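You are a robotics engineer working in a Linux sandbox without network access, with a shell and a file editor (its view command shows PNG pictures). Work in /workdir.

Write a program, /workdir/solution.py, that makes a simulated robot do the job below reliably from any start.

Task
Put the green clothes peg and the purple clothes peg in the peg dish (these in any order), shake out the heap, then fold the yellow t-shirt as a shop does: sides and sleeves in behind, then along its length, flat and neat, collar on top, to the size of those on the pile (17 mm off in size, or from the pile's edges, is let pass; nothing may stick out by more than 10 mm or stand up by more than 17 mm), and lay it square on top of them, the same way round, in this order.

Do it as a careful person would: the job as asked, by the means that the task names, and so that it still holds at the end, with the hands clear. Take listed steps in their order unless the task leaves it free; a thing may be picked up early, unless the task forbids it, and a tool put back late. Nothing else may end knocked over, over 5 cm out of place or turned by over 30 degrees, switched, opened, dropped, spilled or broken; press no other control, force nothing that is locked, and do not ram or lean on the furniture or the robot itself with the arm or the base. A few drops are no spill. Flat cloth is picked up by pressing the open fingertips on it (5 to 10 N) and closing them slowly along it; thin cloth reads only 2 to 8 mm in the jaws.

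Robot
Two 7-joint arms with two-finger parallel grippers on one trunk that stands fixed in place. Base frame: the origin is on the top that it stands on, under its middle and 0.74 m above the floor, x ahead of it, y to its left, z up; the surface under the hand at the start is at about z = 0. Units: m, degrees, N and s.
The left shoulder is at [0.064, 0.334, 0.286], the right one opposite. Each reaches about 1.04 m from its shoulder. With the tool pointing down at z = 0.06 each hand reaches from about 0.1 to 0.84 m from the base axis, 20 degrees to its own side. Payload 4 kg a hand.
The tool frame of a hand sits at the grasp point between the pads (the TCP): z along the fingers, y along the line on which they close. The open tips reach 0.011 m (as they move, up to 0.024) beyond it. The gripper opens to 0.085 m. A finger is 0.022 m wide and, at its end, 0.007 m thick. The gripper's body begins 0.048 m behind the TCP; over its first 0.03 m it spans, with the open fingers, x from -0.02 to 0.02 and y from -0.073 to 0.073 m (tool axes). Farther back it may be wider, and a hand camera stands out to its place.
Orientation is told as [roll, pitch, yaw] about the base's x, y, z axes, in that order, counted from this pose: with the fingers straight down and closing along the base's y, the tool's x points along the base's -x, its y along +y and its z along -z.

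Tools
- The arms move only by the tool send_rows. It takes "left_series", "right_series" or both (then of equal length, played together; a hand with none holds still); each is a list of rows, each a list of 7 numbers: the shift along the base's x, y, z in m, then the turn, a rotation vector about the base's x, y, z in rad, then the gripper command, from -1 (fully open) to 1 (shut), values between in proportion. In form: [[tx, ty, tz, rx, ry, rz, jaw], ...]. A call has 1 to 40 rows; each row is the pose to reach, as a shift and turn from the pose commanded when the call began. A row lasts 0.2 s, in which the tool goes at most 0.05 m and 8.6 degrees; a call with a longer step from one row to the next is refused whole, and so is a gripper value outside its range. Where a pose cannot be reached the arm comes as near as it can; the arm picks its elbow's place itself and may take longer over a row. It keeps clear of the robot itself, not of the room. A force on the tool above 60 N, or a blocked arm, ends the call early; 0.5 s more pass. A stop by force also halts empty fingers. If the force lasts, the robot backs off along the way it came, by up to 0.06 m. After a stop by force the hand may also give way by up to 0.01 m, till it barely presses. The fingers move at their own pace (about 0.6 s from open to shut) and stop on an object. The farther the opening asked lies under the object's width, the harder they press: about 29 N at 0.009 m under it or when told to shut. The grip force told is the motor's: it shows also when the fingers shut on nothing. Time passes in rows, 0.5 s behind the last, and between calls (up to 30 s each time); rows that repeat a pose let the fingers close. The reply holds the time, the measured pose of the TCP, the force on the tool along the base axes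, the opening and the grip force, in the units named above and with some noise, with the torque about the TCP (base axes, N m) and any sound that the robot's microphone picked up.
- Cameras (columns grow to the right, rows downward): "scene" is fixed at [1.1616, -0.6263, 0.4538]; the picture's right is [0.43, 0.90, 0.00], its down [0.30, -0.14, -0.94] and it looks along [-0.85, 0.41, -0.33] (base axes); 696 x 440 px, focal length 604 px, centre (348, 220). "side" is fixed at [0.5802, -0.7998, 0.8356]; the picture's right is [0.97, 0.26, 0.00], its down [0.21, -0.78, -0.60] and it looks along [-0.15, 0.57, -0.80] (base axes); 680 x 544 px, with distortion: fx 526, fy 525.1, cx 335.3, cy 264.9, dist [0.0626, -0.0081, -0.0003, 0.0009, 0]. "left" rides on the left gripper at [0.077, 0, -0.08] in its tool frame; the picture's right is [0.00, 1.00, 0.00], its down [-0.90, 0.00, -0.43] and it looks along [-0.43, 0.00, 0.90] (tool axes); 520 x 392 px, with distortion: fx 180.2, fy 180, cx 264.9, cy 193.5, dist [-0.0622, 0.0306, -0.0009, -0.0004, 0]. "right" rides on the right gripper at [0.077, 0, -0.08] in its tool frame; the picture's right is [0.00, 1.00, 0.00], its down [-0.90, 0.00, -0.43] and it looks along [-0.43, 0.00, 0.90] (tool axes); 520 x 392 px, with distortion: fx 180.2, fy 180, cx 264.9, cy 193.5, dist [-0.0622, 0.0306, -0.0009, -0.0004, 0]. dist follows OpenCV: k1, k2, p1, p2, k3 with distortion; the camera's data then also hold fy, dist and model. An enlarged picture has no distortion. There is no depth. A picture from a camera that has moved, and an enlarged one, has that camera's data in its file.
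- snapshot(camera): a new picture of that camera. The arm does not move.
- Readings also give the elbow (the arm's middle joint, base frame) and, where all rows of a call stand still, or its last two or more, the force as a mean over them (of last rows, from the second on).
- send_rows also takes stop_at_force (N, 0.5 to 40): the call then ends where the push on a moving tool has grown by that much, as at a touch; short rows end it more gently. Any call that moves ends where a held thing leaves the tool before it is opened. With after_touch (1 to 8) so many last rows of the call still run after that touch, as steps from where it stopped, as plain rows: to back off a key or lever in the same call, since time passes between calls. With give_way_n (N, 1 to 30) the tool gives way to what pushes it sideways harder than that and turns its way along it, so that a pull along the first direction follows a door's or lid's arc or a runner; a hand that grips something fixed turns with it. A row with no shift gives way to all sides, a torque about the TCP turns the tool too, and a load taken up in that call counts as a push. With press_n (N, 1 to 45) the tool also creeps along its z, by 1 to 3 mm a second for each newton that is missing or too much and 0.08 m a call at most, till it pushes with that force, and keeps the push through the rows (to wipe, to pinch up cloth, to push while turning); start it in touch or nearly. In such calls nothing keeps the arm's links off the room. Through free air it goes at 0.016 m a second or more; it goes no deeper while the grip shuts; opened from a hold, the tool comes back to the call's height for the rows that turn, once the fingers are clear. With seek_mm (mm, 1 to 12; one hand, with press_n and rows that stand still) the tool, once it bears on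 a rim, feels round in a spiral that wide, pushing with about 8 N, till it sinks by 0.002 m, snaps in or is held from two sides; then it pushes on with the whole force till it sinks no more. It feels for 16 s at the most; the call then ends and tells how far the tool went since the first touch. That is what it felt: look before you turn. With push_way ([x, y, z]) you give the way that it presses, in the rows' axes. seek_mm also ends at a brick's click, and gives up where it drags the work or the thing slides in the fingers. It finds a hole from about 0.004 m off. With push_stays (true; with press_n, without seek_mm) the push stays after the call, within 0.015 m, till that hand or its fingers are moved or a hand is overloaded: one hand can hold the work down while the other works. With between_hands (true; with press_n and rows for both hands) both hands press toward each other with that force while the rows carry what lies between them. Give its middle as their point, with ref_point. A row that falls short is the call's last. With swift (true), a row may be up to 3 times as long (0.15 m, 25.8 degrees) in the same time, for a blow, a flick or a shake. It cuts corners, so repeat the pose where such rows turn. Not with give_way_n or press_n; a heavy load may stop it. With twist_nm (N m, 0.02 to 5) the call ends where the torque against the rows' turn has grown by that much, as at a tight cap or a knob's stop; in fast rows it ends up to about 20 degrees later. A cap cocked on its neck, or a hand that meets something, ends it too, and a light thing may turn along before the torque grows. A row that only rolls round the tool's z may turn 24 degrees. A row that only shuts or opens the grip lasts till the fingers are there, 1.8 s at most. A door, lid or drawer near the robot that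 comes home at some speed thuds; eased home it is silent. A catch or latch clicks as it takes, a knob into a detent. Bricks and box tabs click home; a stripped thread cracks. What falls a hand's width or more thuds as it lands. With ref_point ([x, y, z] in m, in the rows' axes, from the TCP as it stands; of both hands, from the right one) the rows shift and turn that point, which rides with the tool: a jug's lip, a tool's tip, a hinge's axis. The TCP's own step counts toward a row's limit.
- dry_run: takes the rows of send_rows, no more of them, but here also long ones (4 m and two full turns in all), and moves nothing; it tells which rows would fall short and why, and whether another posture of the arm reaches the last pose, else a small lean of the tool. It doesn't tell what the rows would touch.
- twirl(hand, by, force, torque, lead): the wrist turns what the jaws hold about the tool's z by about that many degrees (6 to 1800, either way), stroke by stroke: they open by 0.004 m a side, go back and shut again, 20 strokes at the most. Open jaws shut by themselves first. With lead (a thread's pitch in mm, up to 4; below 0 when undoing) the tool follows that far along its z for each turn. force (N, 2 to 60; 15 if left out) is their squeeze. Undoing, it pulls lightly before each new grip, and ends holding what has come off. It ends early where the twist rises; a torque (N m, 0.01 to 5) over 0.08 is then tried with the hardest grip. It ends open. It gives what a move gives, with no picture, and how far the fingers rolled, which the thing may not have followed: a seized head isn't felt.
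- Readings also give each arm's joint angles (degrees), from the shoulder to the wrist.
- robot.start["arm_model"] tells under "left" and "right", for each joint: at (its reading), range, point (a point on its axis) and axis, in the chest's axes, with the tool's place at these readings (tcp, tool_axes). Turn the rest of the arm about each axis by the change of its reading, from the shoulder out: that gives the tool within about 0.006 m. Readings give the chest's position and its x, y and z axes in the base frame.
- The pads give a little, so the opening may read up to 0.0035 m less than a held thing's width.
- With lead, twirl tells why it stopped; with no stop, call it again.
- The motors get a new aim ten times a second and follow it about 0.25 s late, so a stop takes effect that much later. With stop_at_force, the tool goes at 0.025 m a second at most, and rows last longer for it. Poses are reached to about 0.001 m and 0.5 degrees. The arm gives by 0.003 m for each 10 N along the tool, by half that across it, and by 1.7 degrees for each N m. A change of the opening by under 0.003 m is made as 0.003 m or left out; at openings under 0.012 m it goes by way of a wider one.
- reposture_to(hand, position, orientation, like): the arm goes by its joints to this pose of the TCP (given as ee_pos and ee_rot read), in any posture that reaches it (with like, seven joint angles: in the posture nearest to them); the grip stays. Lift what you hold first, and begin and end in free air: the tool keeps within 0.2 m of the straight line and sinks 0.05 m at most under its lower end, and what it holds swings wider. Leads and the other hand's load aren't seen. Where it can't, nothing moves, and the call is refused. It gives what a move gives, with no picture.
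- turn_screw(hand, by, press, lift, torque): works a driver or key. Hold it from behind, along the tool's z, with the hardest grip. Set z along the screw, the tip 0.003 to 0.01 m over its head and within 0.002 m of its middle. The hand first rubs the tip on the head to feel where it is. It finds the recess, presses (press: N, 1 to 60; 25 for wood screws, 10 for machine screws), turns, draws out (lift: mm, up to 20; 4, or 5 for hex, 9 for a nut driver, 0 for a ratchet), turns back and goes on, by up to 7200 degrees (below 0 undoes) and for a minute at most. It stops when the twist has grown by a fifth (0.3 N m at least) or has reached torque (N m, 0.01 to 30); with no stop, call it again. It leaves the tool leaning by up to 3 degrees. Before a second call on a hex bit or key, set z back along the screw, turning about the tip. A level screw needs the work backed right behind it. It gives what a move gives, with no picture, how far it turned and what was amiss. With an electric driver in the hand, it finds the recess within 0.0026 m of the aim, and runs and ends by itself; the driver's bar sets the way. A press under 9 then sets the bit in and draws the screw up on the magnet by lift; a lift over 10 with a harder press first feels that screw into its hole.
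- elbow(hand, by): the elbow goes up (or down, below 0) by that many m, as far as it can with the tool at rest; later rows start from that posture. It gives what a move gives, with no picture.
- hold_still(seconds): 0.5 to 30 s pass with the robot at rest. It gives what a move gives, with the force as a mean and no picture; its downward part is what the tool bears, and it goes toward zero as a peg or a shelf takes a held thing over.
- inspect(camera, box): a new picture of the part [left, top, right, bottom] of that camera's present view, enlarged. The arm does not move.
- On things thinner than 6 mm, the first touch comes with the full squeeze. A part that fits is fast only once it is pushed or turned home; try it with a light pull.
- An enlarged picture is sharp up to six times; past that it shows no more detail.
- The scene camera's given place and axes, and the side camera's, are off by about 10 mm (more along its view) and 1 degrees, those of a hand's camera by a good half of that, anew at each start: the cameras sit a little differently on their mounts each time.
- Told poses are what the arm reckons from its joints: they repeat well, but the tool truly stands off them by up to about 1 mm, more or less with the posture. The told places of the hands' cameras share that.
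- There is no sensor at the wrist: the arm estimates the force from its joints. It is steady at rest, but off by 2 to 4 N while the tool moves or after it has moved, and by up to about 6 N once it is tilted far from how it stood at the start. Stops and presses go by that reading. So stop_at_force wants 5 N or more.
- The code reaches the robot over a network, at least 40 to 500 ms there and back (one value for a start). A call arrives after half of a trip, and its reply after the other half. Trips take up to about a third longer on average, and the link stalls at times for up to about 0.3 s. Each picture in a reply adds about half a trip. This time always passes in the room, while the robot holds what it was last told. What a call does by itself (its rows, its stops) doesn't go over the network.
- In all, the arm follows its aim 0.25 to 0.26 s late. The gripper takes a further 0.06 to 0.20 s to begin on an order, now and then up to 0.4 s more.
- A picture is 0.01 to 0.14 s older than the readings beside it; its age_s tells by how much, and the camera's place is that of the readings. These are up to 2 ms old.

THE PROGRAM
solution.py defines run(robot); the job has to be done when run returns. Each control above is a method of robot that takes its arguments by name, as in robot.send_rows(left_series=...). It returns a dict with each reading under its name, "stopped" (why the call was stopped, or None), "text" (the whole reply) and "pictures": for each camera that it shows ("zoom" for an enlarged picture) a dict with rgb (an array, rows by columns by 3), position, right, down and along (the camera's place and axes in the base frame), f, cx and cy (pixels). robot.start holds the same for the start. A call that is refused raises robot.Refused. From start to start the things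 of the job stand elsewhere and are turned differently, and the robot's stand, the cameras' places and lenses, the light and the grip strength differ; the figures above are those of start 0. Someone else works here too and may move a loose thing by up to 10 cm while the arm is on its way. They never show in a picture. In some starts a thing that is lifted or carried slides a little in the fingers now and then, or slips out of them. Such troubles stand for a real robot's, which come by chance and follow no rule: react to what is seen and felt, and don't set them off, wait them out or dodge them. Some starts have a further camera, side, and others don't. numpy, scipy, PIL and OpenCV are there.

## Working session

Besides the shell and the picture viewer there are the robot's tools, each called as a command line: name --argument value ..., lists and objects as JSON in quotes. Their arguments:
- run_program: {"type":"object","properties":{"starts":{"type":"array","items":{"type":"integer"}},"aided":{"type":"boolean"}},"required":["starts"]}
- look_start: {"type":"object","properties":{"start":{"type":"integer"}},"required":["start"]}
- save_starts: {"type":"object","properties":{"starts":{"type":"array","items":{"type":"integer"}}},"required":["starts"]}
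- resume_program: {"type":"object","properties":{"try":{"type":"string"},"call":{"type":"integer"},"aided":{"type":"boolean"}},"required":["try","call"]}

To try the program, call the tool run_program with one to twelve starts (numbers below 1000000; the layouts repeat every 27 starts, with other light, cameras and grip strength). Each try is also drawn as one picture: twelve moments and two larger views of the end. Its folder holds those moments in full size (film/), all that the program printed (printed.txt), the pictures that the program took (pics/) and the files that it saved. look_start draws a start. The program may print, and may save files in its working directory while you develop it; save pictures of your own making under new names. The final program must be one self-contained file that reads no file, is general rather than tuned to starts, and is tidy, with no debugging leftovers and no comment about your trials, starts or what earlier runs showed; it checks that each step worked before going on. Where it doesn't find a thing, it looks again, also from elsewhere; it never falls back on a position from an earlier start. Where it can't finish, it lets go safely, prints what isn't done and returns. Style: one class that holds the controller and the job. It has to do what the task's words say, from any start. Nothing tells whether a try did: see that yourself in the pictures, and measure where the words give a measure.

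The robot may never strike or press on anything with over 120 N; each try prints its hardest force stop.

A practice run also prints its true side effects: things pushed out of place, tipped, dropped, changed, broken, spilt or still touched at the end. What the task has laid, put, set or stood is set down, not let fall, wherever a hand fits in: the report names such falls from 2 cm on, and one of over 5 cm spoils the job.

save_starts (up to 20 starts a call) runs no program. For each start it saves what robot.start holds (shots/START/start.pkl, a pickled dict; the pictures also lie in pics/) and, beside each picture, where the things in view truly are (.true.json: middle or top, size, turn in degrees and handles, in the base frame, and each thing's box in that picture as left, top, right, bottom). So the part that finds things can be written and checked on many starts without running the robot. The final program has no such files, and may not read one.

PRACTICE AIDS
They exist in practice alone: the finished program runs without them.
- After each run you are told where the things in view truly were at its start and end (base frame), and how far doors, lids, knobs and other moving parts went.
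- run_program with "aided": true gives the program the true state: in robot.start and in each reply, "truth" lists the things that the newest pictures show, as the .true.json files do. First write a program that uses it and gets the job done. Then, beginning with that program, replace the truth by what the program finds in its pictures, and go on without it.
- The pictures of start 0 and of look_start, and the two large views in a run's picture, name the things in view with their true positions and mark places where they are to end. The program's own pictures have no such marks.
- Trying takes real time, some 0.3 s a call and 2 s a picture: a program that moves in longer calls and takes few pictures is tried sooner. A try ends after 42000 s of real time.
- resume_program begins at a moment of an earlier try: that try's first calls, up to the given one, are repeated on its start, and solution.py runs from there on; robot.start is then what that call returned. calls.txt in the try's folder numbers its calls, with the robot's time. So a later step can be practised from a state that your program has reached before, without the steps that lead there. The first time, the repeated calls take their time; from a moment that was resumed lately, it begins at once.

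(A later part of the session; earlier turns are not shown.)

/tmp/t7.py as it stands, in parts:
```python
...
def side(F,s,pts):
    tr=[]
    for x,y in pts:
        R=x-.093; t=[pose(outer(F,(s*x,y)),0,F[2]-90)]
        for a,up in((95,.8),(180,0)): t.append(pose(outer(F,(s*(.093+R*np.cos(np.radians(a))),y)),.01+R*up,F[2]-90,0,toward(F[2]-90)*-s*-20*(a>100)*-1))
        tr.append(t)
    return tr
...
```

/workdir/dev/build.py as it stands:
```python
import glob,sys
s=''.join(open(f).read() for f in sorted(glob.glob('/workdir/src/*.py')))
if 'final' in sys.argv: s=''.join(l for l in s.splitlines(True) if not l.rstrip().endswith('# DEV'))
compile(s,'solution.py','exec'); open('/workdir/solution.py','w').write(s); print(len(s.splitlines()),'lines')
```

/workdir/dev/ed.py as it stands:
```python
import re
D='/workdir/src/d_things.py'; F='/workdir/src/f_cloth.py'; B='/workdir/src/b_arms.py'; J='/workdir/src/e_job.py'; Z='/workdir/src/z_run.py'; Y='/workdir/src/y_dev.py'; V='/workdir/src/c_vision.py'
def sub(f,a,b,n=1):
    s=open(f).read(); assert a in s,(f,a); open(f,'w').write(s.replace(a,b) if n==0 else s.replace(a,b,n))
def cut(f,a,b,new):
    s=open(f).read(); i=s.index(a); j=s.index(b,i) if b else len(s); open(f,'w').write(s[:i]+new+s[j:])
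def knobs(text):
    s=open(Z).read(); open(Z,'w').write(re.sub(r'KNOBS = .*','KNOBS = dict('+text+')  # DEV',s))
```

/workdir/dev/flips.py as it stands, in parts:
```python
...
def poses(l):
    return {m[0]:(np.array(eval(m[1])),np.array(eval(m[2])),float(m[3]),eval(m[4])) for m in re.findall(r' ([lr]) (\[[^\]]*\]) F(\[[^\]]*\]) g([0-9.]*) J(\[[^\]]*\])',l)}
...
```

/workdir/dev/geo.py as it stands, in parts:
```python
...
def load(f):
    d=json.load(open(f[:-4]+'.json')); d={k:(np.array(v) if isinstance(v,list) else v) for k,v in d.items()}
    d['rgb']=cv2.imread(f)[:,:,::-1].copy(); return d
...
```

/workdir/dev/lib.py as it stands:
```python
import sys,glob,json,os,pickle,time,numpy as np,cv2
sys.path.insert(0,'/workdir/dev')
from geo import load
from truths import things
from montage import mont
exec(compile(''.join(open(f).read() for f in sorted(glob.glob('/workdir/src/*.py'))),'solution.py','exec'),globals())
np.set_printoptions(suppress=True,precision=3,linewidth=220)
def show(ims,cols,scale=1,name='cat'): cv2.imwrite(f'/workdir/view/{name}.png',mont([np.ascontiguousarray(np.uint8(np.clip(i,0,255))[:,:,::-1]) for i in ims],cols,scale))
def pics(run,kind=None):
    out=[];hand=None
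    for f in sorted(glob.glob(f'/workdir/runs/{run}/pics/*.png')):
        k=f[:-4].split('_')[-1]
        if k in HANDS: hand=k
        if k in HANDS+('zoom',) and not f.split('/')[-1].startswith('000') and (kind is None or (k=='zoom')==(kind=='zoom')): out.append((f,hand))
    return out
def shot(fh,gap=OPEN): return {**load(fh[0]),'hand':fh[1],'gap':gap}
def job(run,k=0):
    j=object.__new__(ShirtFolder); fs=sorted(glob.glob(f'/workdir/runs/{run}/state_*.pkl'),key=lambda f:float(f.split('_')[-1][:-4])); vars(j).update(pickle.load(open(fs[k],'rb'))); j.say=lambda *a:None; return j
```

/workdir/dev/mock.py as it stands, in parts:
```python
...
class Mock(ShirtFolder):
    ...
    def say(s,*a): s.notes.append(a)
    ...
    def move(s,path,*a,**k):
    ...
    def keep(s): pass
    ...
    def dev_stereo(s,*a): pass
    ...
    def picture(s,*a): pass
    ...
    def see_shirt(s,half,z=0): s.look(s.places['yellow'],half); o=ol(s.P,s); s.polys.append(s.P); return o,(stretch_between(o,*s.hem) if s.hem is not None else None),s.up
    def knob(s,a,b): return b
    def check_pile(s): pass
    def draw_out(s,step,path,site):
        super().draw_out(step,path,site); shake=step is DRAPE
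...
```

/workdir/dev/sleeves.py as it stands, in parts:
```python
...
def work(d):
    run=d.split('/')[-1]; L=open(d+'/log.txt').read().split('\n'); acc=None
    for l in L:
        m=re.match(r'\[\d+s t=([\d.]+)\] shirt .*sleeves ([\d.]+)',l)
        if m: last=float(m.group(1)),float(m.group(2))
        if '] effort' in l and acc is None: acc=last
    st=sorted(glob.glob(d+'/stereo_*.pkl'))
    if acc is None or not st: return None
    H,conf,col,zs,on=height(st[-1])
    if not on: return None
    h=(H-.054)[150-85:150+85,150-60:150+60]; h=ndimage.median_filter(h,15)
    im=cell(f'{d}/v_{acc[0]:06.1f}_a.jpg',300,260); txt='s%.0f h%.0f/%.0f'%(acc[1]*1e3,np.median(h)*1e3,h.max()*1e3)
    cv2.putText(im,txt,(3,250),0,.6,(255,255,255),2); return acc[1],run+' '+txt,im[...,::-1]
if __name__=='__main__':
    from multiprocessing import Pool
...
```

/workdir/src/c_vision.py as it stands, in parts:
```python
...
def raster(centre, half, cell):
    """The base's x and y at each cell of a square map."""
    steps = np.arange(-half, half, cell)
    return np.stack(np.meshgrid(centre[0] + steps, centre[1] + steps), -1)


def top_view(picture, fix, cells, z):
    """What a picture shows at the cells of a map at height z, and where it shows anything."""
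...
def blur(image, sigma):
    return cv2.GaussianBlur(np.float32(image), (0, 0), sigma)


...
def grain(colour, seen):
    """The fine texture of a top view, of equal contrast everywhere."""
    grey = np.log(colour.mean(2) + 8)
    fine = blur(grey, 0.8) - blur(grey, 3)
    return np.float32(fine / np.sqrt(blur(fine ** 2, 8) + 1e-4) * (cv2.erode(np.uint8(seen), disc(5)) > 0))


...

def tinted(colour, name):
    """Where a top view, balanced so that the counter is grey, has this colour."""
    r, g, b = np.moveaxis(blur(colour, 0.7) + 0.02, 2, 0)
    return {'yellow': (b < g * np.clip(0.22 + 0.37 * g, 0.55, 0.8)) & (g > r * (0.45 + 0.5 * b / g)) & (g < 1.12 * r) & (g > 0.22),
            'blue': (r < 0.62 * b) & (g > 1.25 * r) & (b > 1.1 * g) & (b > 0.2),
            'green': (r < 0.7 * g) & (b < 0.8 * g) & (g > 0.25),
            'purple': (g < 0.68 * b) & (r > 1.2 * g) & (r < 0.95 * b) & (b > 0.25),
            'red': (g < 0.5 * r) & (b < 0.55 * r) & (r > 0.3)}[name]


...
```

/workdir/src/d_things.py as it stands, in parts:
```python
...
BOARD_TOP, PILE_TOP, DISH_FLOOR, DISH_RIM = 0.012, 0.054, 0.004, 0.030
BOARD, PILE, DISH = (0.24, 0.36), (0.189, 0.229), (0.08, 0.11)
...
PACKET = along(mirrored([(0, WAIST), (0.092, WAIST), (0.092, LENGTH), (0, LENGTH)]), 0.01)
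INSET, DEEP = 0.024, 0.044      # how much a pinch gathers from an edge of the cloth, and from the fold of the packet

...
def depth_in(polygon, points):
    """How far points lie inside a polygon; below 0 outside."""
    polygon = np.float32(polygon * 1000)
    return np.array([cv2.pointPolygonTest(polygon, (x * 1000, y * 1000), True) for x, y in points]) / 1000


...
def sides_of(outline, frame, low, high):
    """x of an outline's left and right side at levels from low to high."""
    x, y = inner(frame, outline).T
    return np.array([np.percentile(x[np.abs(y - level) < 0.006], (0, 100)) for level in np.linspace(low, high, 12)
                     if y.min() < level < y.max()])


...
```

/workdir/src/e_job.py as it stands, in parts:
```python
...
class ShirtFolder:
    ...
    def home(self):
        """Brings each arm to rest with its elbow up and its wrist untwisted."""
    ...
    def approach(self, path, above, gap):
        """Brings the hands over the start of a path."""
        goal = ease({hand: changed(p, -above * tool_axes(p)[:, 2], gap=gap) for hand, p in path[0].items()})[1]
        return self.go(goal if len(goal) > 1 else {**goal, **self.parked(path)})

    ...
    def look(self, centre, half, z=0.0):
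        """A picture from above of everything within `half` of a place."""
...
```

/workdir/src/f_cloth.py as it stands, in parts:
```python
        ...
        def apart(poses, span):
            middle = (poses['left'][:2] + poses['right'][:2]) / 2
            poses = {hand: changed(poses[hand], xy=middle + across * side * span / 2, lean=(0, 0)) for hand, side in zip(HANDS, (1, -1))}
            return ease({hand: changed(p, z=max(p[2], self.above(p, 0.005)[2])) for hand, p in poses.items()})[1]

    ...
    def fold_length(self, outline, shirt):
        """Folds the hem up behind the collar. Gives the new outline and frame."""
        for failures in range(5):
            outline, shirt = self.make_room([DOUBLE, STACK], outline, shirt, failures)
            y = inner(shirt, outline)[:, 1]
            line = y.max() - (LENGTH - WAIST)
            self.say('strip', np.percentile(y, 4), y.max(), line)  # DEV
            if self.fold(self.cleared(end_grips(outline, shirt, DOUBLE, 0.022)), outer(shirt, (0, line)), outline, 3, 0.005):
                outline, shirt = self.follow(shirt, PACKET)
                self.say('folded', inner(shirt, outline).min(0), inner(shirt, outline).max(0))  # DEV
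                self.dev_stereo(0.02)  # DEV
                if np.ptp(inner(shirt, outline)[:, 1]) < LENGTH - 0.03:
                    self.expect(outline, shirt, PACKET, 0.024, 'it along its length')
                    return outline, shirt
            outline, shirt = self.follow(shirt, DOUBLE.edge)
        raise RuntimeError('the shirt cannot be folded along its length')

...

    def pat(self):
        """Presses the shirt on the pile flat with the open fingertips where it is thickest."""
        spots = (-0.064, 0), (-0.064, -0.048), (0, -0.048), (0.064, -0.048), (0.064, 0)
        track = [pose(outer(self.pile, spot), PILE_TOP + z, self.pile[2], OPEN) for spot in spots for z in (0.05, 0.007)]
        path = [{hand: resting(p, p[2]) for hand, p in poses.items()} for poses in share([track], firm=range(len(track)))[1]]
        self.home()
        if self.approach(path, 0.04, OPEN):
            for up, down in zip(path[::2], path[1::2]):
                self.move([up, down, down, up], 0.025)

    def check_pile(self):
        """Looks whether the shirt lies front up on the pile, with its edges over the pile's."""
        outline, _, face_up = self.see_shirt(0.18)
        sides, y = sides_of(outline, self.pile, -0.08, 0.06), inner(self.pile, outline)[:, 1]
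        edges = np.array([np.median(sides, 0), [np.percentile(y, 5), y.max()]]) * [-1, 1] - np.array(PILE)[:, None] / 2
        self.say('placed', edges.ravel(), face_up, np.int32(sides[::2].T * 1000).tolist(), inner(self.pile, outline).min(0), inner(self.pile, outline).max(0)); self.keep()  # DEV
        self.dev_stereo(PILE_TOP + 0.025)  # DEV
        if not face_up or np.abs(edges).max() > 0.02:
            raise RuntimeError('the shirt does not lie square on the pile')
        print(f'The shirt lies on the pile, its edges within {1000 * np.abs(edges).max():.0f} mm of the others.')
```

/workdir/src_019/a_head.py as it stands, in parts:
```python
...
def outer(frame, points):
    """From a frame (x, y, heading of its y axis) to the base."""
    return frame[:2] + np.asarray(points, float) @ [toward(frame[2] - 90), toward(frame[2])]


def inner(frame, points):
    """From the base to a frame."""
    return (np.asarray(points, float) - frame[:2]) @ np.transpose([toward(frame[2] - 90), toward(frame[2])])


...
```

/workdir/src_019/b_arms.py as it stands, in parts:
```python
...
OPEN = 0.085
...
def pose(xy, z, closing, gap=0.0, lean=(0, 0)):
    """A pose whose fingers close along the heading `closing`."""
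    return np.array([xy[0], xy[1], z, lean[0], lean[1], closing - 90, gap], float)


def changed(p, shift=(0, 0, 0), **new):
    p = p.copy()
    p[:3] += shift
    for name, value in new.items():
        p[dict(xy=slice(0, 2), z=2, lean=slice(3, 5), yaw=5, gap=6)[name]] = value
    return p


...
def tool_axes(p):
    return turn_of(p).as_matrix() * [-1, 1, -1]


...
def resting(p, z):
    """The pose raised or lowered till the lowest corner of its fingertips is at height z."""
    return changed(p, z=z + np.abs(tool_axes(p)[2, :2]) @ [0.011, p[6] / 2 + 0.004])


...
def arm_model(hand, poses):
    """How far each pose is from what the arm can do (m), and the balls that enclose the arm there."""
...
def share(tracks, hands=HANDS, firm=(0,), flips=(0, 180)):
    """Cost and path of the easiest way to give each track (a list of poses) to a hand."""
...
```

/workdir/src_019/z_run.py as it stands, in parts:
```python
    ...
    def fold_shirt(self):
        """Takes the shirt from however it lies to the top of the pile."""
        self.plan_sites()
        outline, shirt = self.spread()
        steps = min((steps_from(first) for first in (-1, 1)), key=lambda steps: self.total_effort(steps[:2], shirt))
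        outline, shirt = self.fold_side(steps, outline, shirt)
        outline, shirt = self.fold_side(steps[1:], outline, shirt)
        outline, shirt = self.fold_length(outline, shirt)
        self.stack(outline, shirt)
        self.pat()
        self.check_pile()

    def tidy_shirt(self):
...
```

View /workdir/view/cat.png

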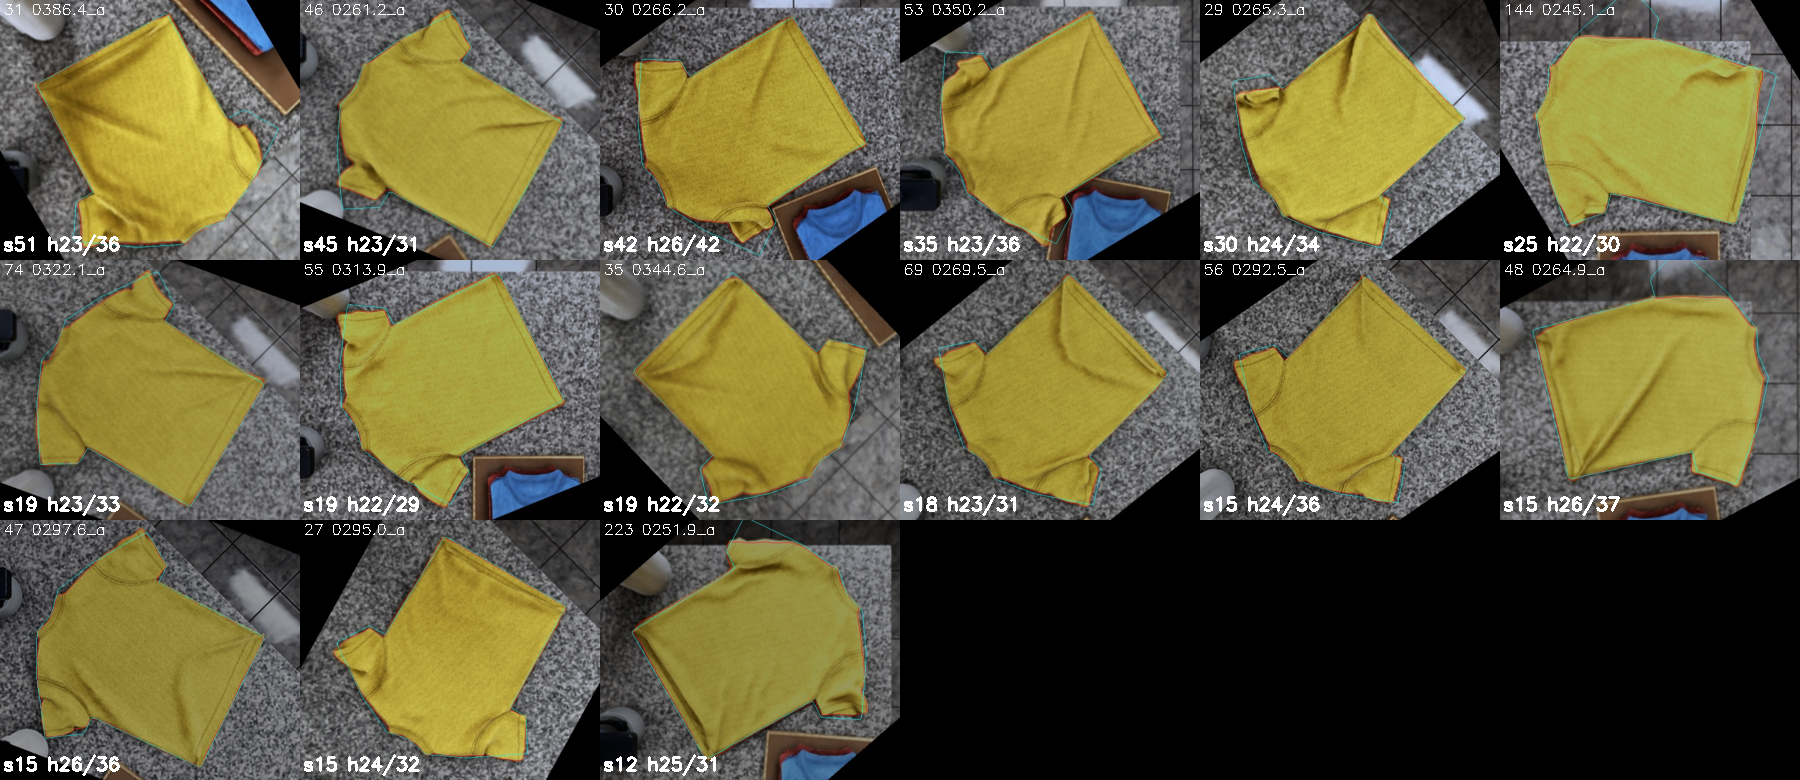

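```bash
cd /workdir/dev; ls ../runs/016_*/stereo* ../runs/019_start{30,56}/stereo*; grep -E '\]    pat' ../runs/019_start30/log.txt | cut -c1-200; grep -n "def pat" -A16 ../src_016/f_cloth.py; python3 stereo.py $(for r in 48 27 31 223; do ls ../runs/016_start$r/stereo_*.pkl | tail -2 | head -1; done) $(for r in 48 27 31 223; do ls ../runs/016_start$r/stereo_*.pkl | tail -1; done); python3 -c "
import cv2,numpy as np
im=cv2.imread('../view/cat.png'); cv2.imwrite('../view/cat.png',np.vstack([im[420:840],im[1260:]]))"
```

```text
../runs/016_start144/stereo_0364.1.pkl
../runs/016_start144/stereo_0414.1.pkl
../runs/016_start144/stereo_0439.4.pkl
../runs/016_start223/stereo_0390.4.pkl
../runs/016_start223/stereo_0438.4.pkl
../runs/016_start223/stereo_0465.4.pkl
../runs/016_start27/stereo_0416.7.pkl
../runs/016_start27/stereo_0468.2.pkl
../runs/016_start27/stereo_0498.8.pkl
../runs/016_start31/stereo_0542.2.pkl
../runs/016_start31/stereo_0585.7.pkl
../runs/016_start31/stereo_0612.5.pkl
../runs/016_start48/stereo_0436.4.pkl
../runs/016_start48/stereo_0479.3.pkl
../runs/016_start48/stereo_0503.2.pkl
../runs/019_start30/stereo_0394.6.pkl
../runs/019_start30/stereo_0467.2.pkl
../runs/019_start56/stereo_0399.5.pkl
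../runs/019_start56/stereo_0478.6.pkl
[4142s t=451.5]    pat 7 r [0.472, -0.144, 0.104, 0.0, 0.0, 203.389, 0.085] F[0.4, -0.7, -1.4] g0.0853 J[16, 33, -10, 100, 8, 46, -7]
[4168s t=453.6]    pat 7 r [0.491, -0.188, 0.104, 0.0, 0.0, 203.389, 0.085] F[-1.2, -0.9, 0.3] g0.0853 J[10, 33, -10, 100, 8, 47, -1]
[4198s t=455.9]    pat 8 r [0.55, -0.162, 0.104, 0.0, 0.0, 203.389, 0.085] F[-0.1, -1.8, -1.7] g0.0853 J[12, 39, -10, 87, 8, 53, -1]
[4258s t=458.1]    pat 8 r [0.609, -0.137, 0.104, 0.0, 0.0, 203.389, 0.085] F[-0.7, -0.1, -2.6] g0.0853 J[14, 47, -9, 71, 7, 61, -1]
[4376s t=460.1]    pat 7 r [0.589, -0.093, 0.104, 0.0, 0.0, 203.389, 0.085] F[-0.6, -1.2, 0.6] g0.0853 J[19, 47, -9, 72, 7, 61, -5]
387:    def pat(self, spots):
388-        """Presses the shirt on the pile down with both open fingertips at these places."""
389-        track = [pose(outer(self.pile, spot), PILE_TOP + z, self.pile[2], OPEN) for spot in spots for z in (0.05, 0.007)]
390-        path = [{hand: resting(p, p[2]) for hand, p in poses.items()} for poses in share([track], firm=range(len(track)))[1]]
391-        self.home()
392-        if self.approach(path, 0.04, OPEN):
393-            for up, down in zip(path[::2], path[1::2]):
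394-                self.move([up, down, down, up], 0.025)
395-
396-    def placed(self):
397-        """Looks at the shirt on the pile. Gives how far each of its edges lies outside the pile's, and whether its front is up."""
398-        outline, _, face_up = self.see_shirt(0.18)
399-        sides, y = sides_of(outline, self.pile, -0.08, 0.06), inner(self.pile, outline)[:, 1]
400-        edges = np.array([[*np.median(sides, 0)], [np.percentile(y, 5), y.max()]]) * [-1, 1] - np.array(PILE)[:, None] / 2
401-        self.say('placed', edges.ravel(), face_up, np.int32(sides[::2].T * 1000).tolist(), inner(self.pile, outline).min(0), inner(self.pile, outline).max(0)); self.keep()  # DEV
402-        self.dev_stereo(PILE_TOP + 0.025)  # DEV
403-        return edges, face_up
```

View /workdir/view/cat.png

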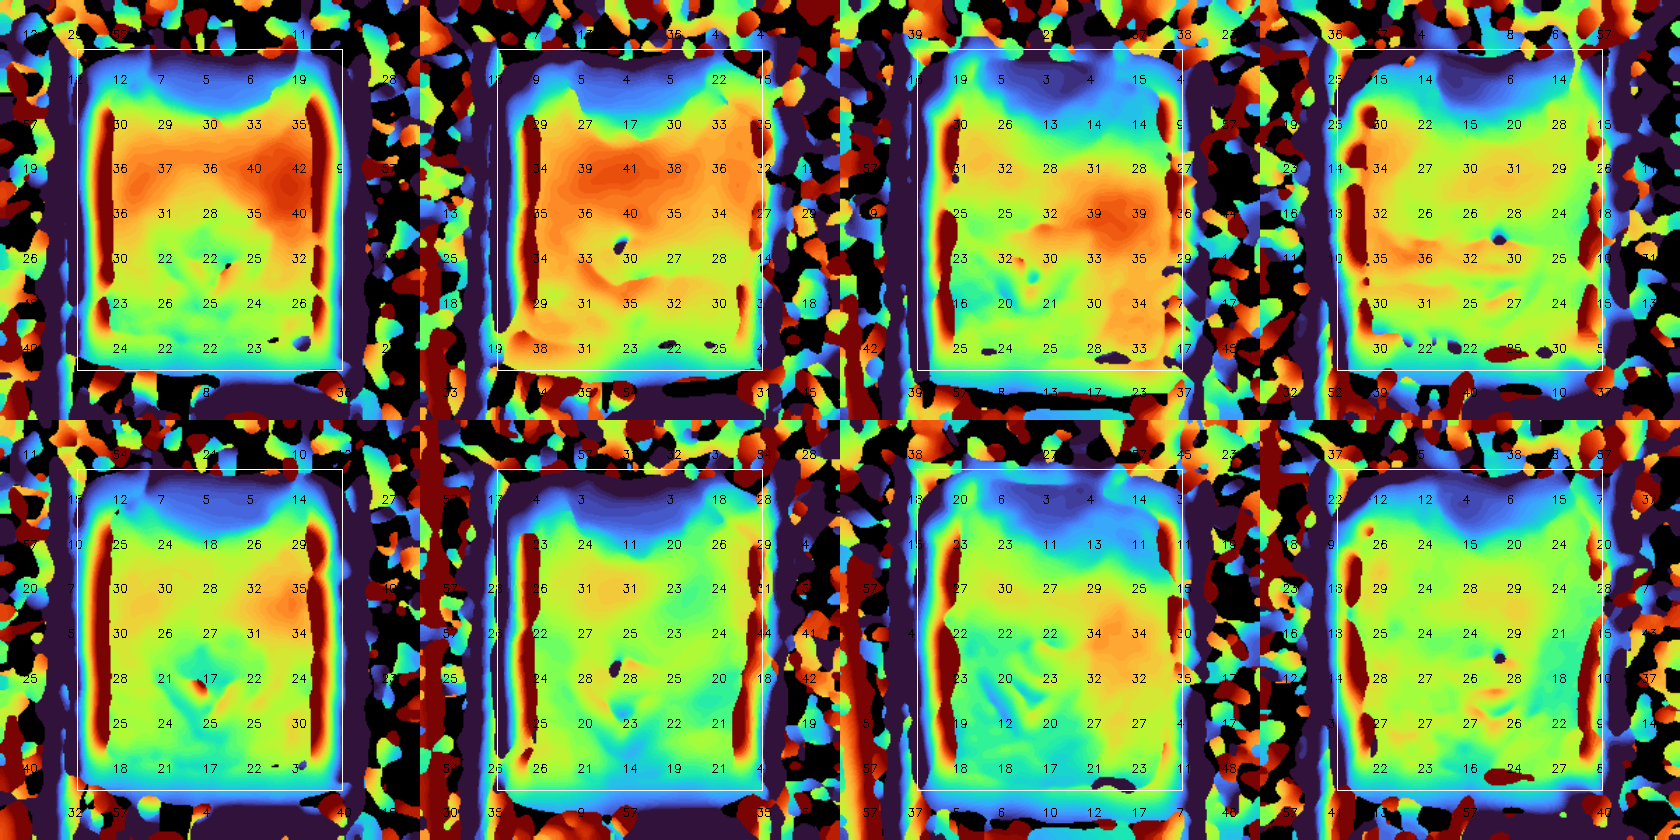

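```bash
cd /workdir/dev; cat > /tmp/e.py <<'E'
import sys; sys.path.insert(0,'/workdir/dev')
from ed import *
sub(V,'def tinted(','''def relief(pictures, fix, cells, levels):
    """At each cell of a map, the level at which the grain of two pictures from one camera agrees best."""
    agree = [blur(np.multiply(*(grain(*top_view(picture, fix, cells, z)) for picture in pictures)), 6) for z in levels]
    return ndimage.median_filter(levels[ndimage.gaussian_filter1d(agree, 1, axis=0).argmax(0)], 19)


def tinted(''')
E
python3 /tmp/e.py; cat > relief.py <<'E'
from lib import *
def work(f):
    pics,fix,outline,pile,z=pickle.load(open(f,'rb'))
    if z<.05: return None
    t=time.time(); cells=outer(pile,raster((0,0),.09,.001)[:,25:-25]); H=relief(pics,fix,cells,PILE_TOP+np.arange(0,.055,.001))-PILE_TOP
    im=cv2.applyColorMap(np.uint8(np.clip(H/0.05,0,1)*255),cv2.COLORMAP_TURBO)[::-1,:,::-1].copy(); im=cv2.resize(im,None,fx=1.5,fy=1.5)
    cv2.putText(im,f.split('start')[-1][:-6].replace('/stereo_',' '),(3,14),0,.5,(255,255,255),1); cv2.putText(im,'%.0f/%.0f'%(np.median(H)*1e3,H.max()*1e3),(3,260),0,.6,(0,0,0),2)
    return cv2.copyMakeBorder(im,2,2,2,2,0)
if __name__=='__main__':
    from multiprocessing import Pool
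    show([r for r in Pool(2).map(work,sorted(sum((glob.glob('/workdir/runs/'+a+'/stereo*') for a in sys.argv[1:]),[])),1) if r is not None],9,1)
E
time OMP_NUM_THREADS=1 python3 relief.py '01[6-9]_*'
```

```text
real	0m5.623s
user	0m8.598s
sys	0m0.289s
```

View /workdir/view/cat.png

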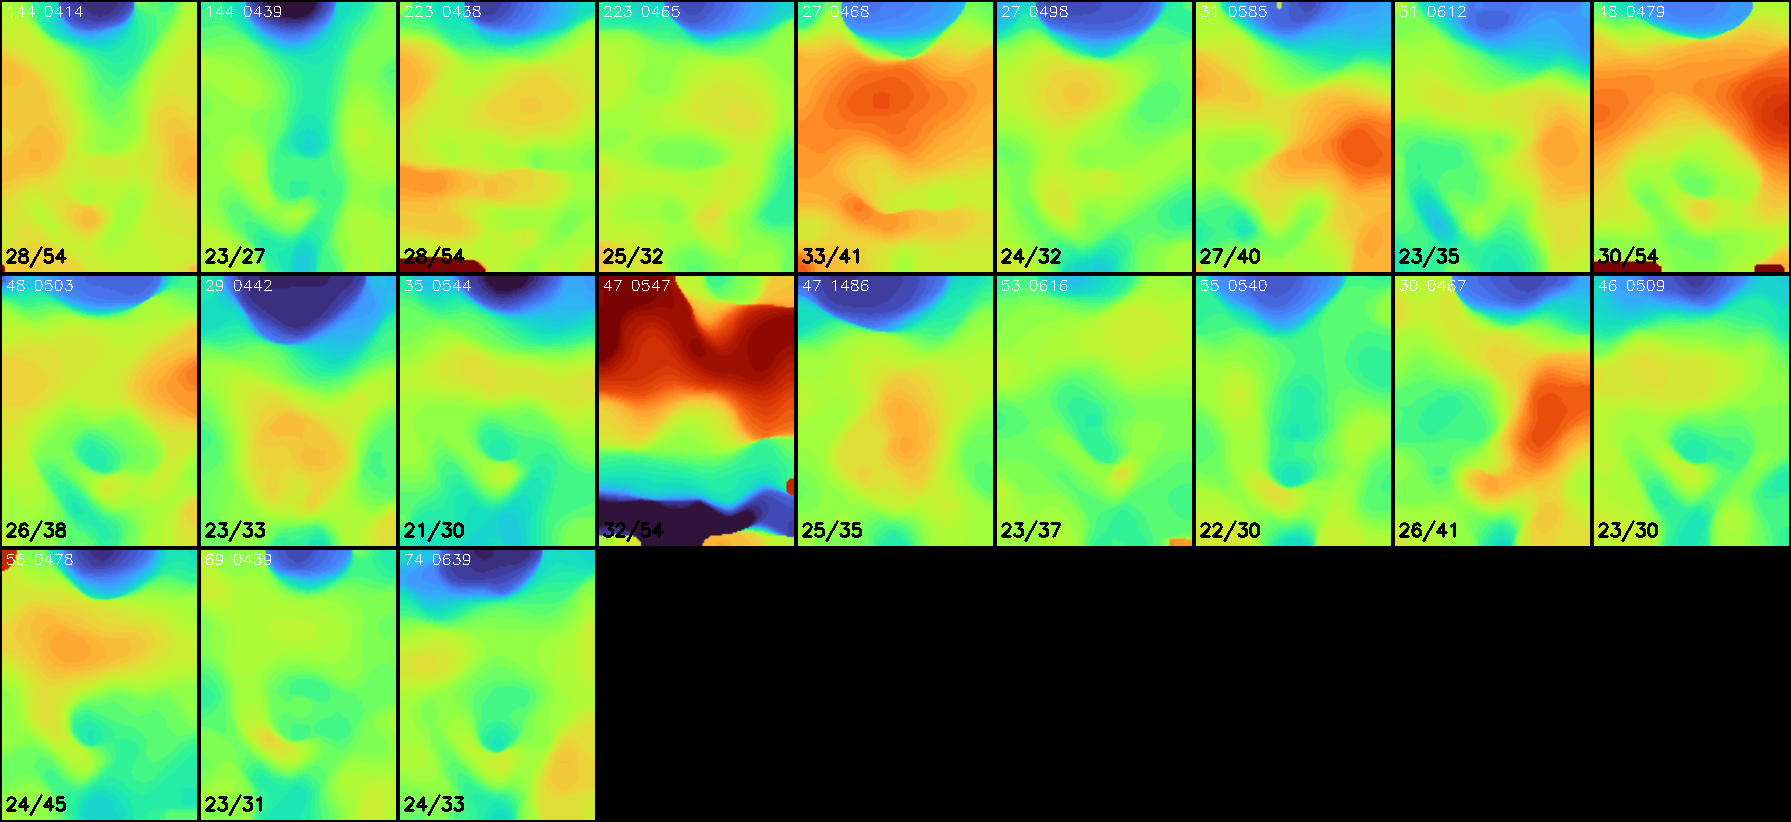

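```bash
cd /workdir/dev; cat > /tmp/e.py <<'E'
import sys; sys.path.insert(0,'/workdir/dev')
from ed import *
cut(F,'    def pat(self):','    def check_pile','''    def pat(self, spots):
        """Presses the open fingertips on the shirt on the pile, with the hand over each of these spots in turn."""
        track = [pose(outer(self.pile, spot), PILE_TOP + z, self.pile[2], OPEN) for spot in spots for z in (0.05, 0.007)]
        path = [{hand: resting(p, p[2]) for hand, p in poses.items()} for poses in share([track], firm=range(len(track)))[1]]
        self.home()
        if self.approach(path, 0.04, OPEN):
            for up, down in zip(path[::2], path[1::2]):
                self.move([up, down, down], 0.025)  # DEV
                self.move([up], 0.025); continue  # DEV
                self.move([up, down, down, up], 0.025)

    def thickness(self, points):
        """How high the shirt stands above the pile at a map's points in the pile's frame, from two pictures side by side."""
        pictures = [self.look(self.pile, 0.18, PILE_TOP + 0.02)]
        hand = pictures[0]['hand']
        beside = np.array([changed(self.at[hand], shift * tool_axes(self.at[hand])[:, 1]) for shift in (-0.07, 0.07)])
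        self.move([{hand: beside[arm_model(hand, beside)[0].argmin()]}])
        pictures.append(self.picture(hand, raster(self.pile, 0.18, 0.002), PILE_TOP + 0.02))
        __import__('pickle').dump((pictures, self.fix[hand], None, self.pile, 0.08), open(f"stereo_{self.reading['time']:06.1f}.pkl", 'wb'))  # DEV
        return relief(pictures, self.fix[hand], outer(self.pile, points), PILE_TOP + np.arange(0, 0.055, 0.001)) - PILE_TOP

    def flatten(self):
        """Pats the shirt on the pile where it has most layers, then on each hump that is left."""
        points = raster((0, 0), 0.076, 0.001)[:, 12:-12]
        spots = (-0.064, 0), (-0.064, -0.048), (0, -0.048), (0.064, -0.048), (0.064, 0), (0, 0)
        for _ in range(3):
            self.pat(spots)
            height = self.thickness(points)
            spots = [(x, y - np.sign(y) * OPEN / 2) for x, y in humps(points, height, THICK)]
            self.say('thick', np.median(height), height.max(), np.round(spots, 3).tolist())  # DEV
            if not spots:
                break
        if height.max() - np.median(height) > 0.017:
            raise RuntimeError('the shirt does not lie flat on the pile')

''')
sub(F,"        self.dev_stereo(PILE_TOP + 0.025)  # DEV\n","")
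sub(F,"                self.dev_stereo(0.02)  # DEV\n","")
sub(Z,"        self.pat()\n","        self.flatten()\n")
sub(V,'def tinted(','''def humps(cells, height, level):
    """The five highest cells of a relief that stand above a level and lie a finger's width apart."""
    found, height = [], height.copy()
    while height.max() > level and len(found) < 5:
        found.append(cells.reshape(-1, 2)[blur(height, 2).argmax()])
        height[np.linalg.norm(cells - found[-1], axis=-1) < 0.025] = 0
    return found


def tinted(''')
sub(D,"INSET, DEEP = 0.024","THICK = 0.031                   # where the folded shirt is thicker than this, it is patted down\nINSET, DEEP = 0.024")
sub('/workdir/dev/mock.py',"    def check_pile(s): pass","    def check_pile(s): pass\n    def thickness(s,p): s.look(s.pile,.18,.07); s.k=getattr(s,'k',0)+1; return .023+.012*(s.k<2)*np.exp(-((p-(.04,.03))**2).sum(-1)/.03**2)")
E
python3 /tmp/e.py; python3 - <<'E'
from lib import *
for f in sorted(glob.glob('/workdir/runs/019_*/stereo*'))[1::2]:
    pics,fix,outline,pile,z=pickle.load(open(f,'rb'))
    points=raster((0,0),.076,.001)[:,12:-12]; H=relief(pics,fix,outer(pile,points),PILE_TOP+np.arange(0,.055,.001))-PILE_TOP
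    print(f[-24:],np.median(H).round(3),H.max().round(3),np.round(humps(points,H,THICK),3).tolist())
E
OMP_NUM_THREADS=1 timeout 500 python3 mock.py 24 2; cd ..; python3 dev/build.py; cp -r src src_020
```

```text
tart30/stereo_0467.2.pkl 0.026 0.054 [[-0.064, 0.075], [0.038, -0.004], [0.063, 0.013], [0.027, -0.032], [0.036, 0.026]]
tart46/stereo_0509.0.pkl 0.023 0.031 []
tart56/stereo_0478.6.pkl 0.025 0.035 [[-0.02, 0.023], [0.013, 0.024], [-0.044, 0.042], [-0.048, 0.012]]
tart69/stereo_0439.1.pkl 0.023 0.031 []
tart74/stereo_0639.9.pkl 0.024 0.033 [[0.04, -0.076], [0.047, -0.046]]
2 134 ok 107s T156 S[(0.76, -135), (1.03, 150), (1.37, -30)] | lay 1.2 A-135 | lay 1.1 A-135 | e-0.0 | fold 0.1 | e-0.0 | fold 0.1 | e-0.0 | fold 0.5 | e1.0 | Z 2.5 | go!19/27 l41 r0 o0
24 45 ok 130s T173 S[(0.2, -135), (0.32, -120), (0.37, -45)] | lay 2.5 A-60 | fetch 0.2 | lay 0.6 A-60 | lay 0.6 A-135 | e-0.1 | fold 0.0 | e-0.1 | fold 0.0 | e-0.1 | fold 0.5 | e0.6 | Z 2.1 | go!17/22 l0 r0 o31
1617 lines
```

```bash
cd /workdir/dev; cat > /tmp/e.py <<'E'
import sys; sys.path.insert(0,'/workdir/dev')
from ed import *
cut(F,'    def thickness(self',None,'''    def check_pile(self):
        """Looks whether the shirt lies front up and square on the pile. Gives its outline and how far its edges are off."""
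        outline, _, face_up = self.see_shirt(0.18)
        sides, y = sides_of(outline, self.pile, -0.08, 0.06), inner(self.pile, outline)[:, 1]
        edges = np.array([np.median(sides, 0), [np.percentile(y, 5), y.max()]]) * [-1, 1] - np.array(PILE)[:, None] / 2
        self.say('placed', edges.ravel(), face_up, np.int32(sides[::2].T * 1000).tolist(), inner(self.pile, outline).min(0), inner(self.pile, outline).max(0)); self.keep()  # DEV
        if not face_up or np.abs(edges).max() > 0.02:
            raise RuntimeError('the shirt does not lie square on the pile')
        return outline, np.abs(edges).max()

    def thickness(self, outline):
        """Points well inside the shirt on the pile, and how high it stands there, from two pictures side by side."""
        pictures, cells = [self.look(self.pile, 0.18, PILE_TOP + 0.02)], raster(self.pile, 0.15, 0.001)
        hand = pictures[0]['hand']
        beside = np.array([changed(self.at[hand], shift * tool_axes(self.at[hand])[:, 1]) for shift in (-0.07, 0.07)])
        self.move([{hand: beside[arm_model(hand, beside)[0].argmin()]}])
        pictures.append(self.picture(hand, raster(self.pile, 0.18, 0.002), PILE_TOP + 0.02))
        __import__('pickle').dump((pictures, self.fix[hand], outline, self.pile, 0.08), open(f"stereo_{self.reading['time']:06.1f}.pkl", 'wb'))  # DEV
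        height = relief(pictures, self.fix[hand], cells, PILE_TOP + np.arange(0, 0.055, 0.001))[::3, ::3].ravel() - PILE_TOP
        points = cells[::3, ::3].reshape(-1, 2)
        inside = depth_in(outline, points) > 0.029
        return inner(self.pile, points[inside]), height[inside]

    def flatten(self):
        """Pats the shirt on the pile where it has most layers, then on each hump that is left, and checks how it lies."""
        spots = (-0.064, 0), (-0.064, -0.048), (0, -0.048), (0.064, -0.048), (0.064, 0), (0, 0)
        for _ in range(3):
            self.pat(spots)
            outline, off = self.check_pile()
            points, height = self.thickness(outline)
            spots = [(x, y - np.copysign(OPEN / 2, y)) for x, y in humps(points, height, THICK)]
            self.say('thick', np.median(height), height.max(), np.round(spots, 3).tolist())  # DEV
            if not spots:
                break
        proud = np.percentile(height, 98) - np.median(height)
        if proud > 0.017:
            raise RuntimeError('the shirt does not lie flat on the pile')
        print(f'The shirt lies on the pile, its edges within {1000 * off:.0f} mm of the others and flat to {1000 * proud:.0f} mm.')
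''')
sub(Z,"        self.check_pile()\n","")
cut(V,'def humps(','def tinted(','''def humps(points, height, level):
    """The five highest points that stand above a level and lie a finger's width apart."""
    found, height = [], height.copy()
    while height.max() > level and len(found) < 5:
        top = points[height == height.max()]
        found.append(top[len(top) // 2])
        height[np.linalg.norm(points - found[-1], axis=1) < 0.025] = 0
    return found


''')
M='/workdir/dev/mock.py'
sub(M,"def check_pile(s): pass","def check_pile(s): return None,0")
sub(M,"s.k=getattr(s,'k',0)+1; return .023","s.k=getattr(s,'k',0)+1; p=raster((0,0),.06,.003).reshape(-1,2); return p,.023")
E
python3 /tmp/e.py; cat > relief.py <<'E'
from lib import *
def work(f):
    pics,fix,outline,pile,z=pickle.load(open(f,'rb'))
    if z<.05: return None
    cells=raster(pile,.15,.001); H=relief(pics,fix,cells,PILE_TOP+np.arange(0,.055,.001))[::3,::3]-PILE_TOP; P=cells[::3,::3].reshape(-1,2); ins=depth_in(outline,P)>.029
    im=cv2.applyColorMap(np.uint8(np.clip(H/0.05,0,1)*255),cv2.COLORMAP_TURBO)[:,:,::-1].copy(); im[~ins.reshape(H.shape)]//=3; im=cv2.resize(im,(220,220)); h=H.ravel()[ins]
    for p in humps(P[ins],h,THICK): cv2.circle(im,np.int32((p-cells[0,0])/.3*220),3,(0,0,0),-1)
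    cv2.putText(im,f.split('start')[-1][:-6].replace('/stereo_',' '),(3,14),0,.5,(255,255,255),1); cv2.putText(im,'%.0f/%.0f/%.0f'%(np.median(h)*1e3,np.percentile(h,98)*1e3,h.max()*1e3),(3,214),0,.6,(255,255,255),2)
    return cv2.copyMakeBorder(im,2,2,2,2,0)
if __name__=='__main__':
    from multiprocessing import Pool
    show([r for r in Pool(2).map(work,sorted(sum((glob.glob('/workdir/runs/'+a+'/stereo*') for a in sys.argv[1:]),[])),1) if r is not None],7,1)
E
time OMP_NUM_THREADS=1 python3 relief.py '01[6-9]_*'
```

```text
real	0m15.971s
user	0m28.450s
sys	0m1.074s
```

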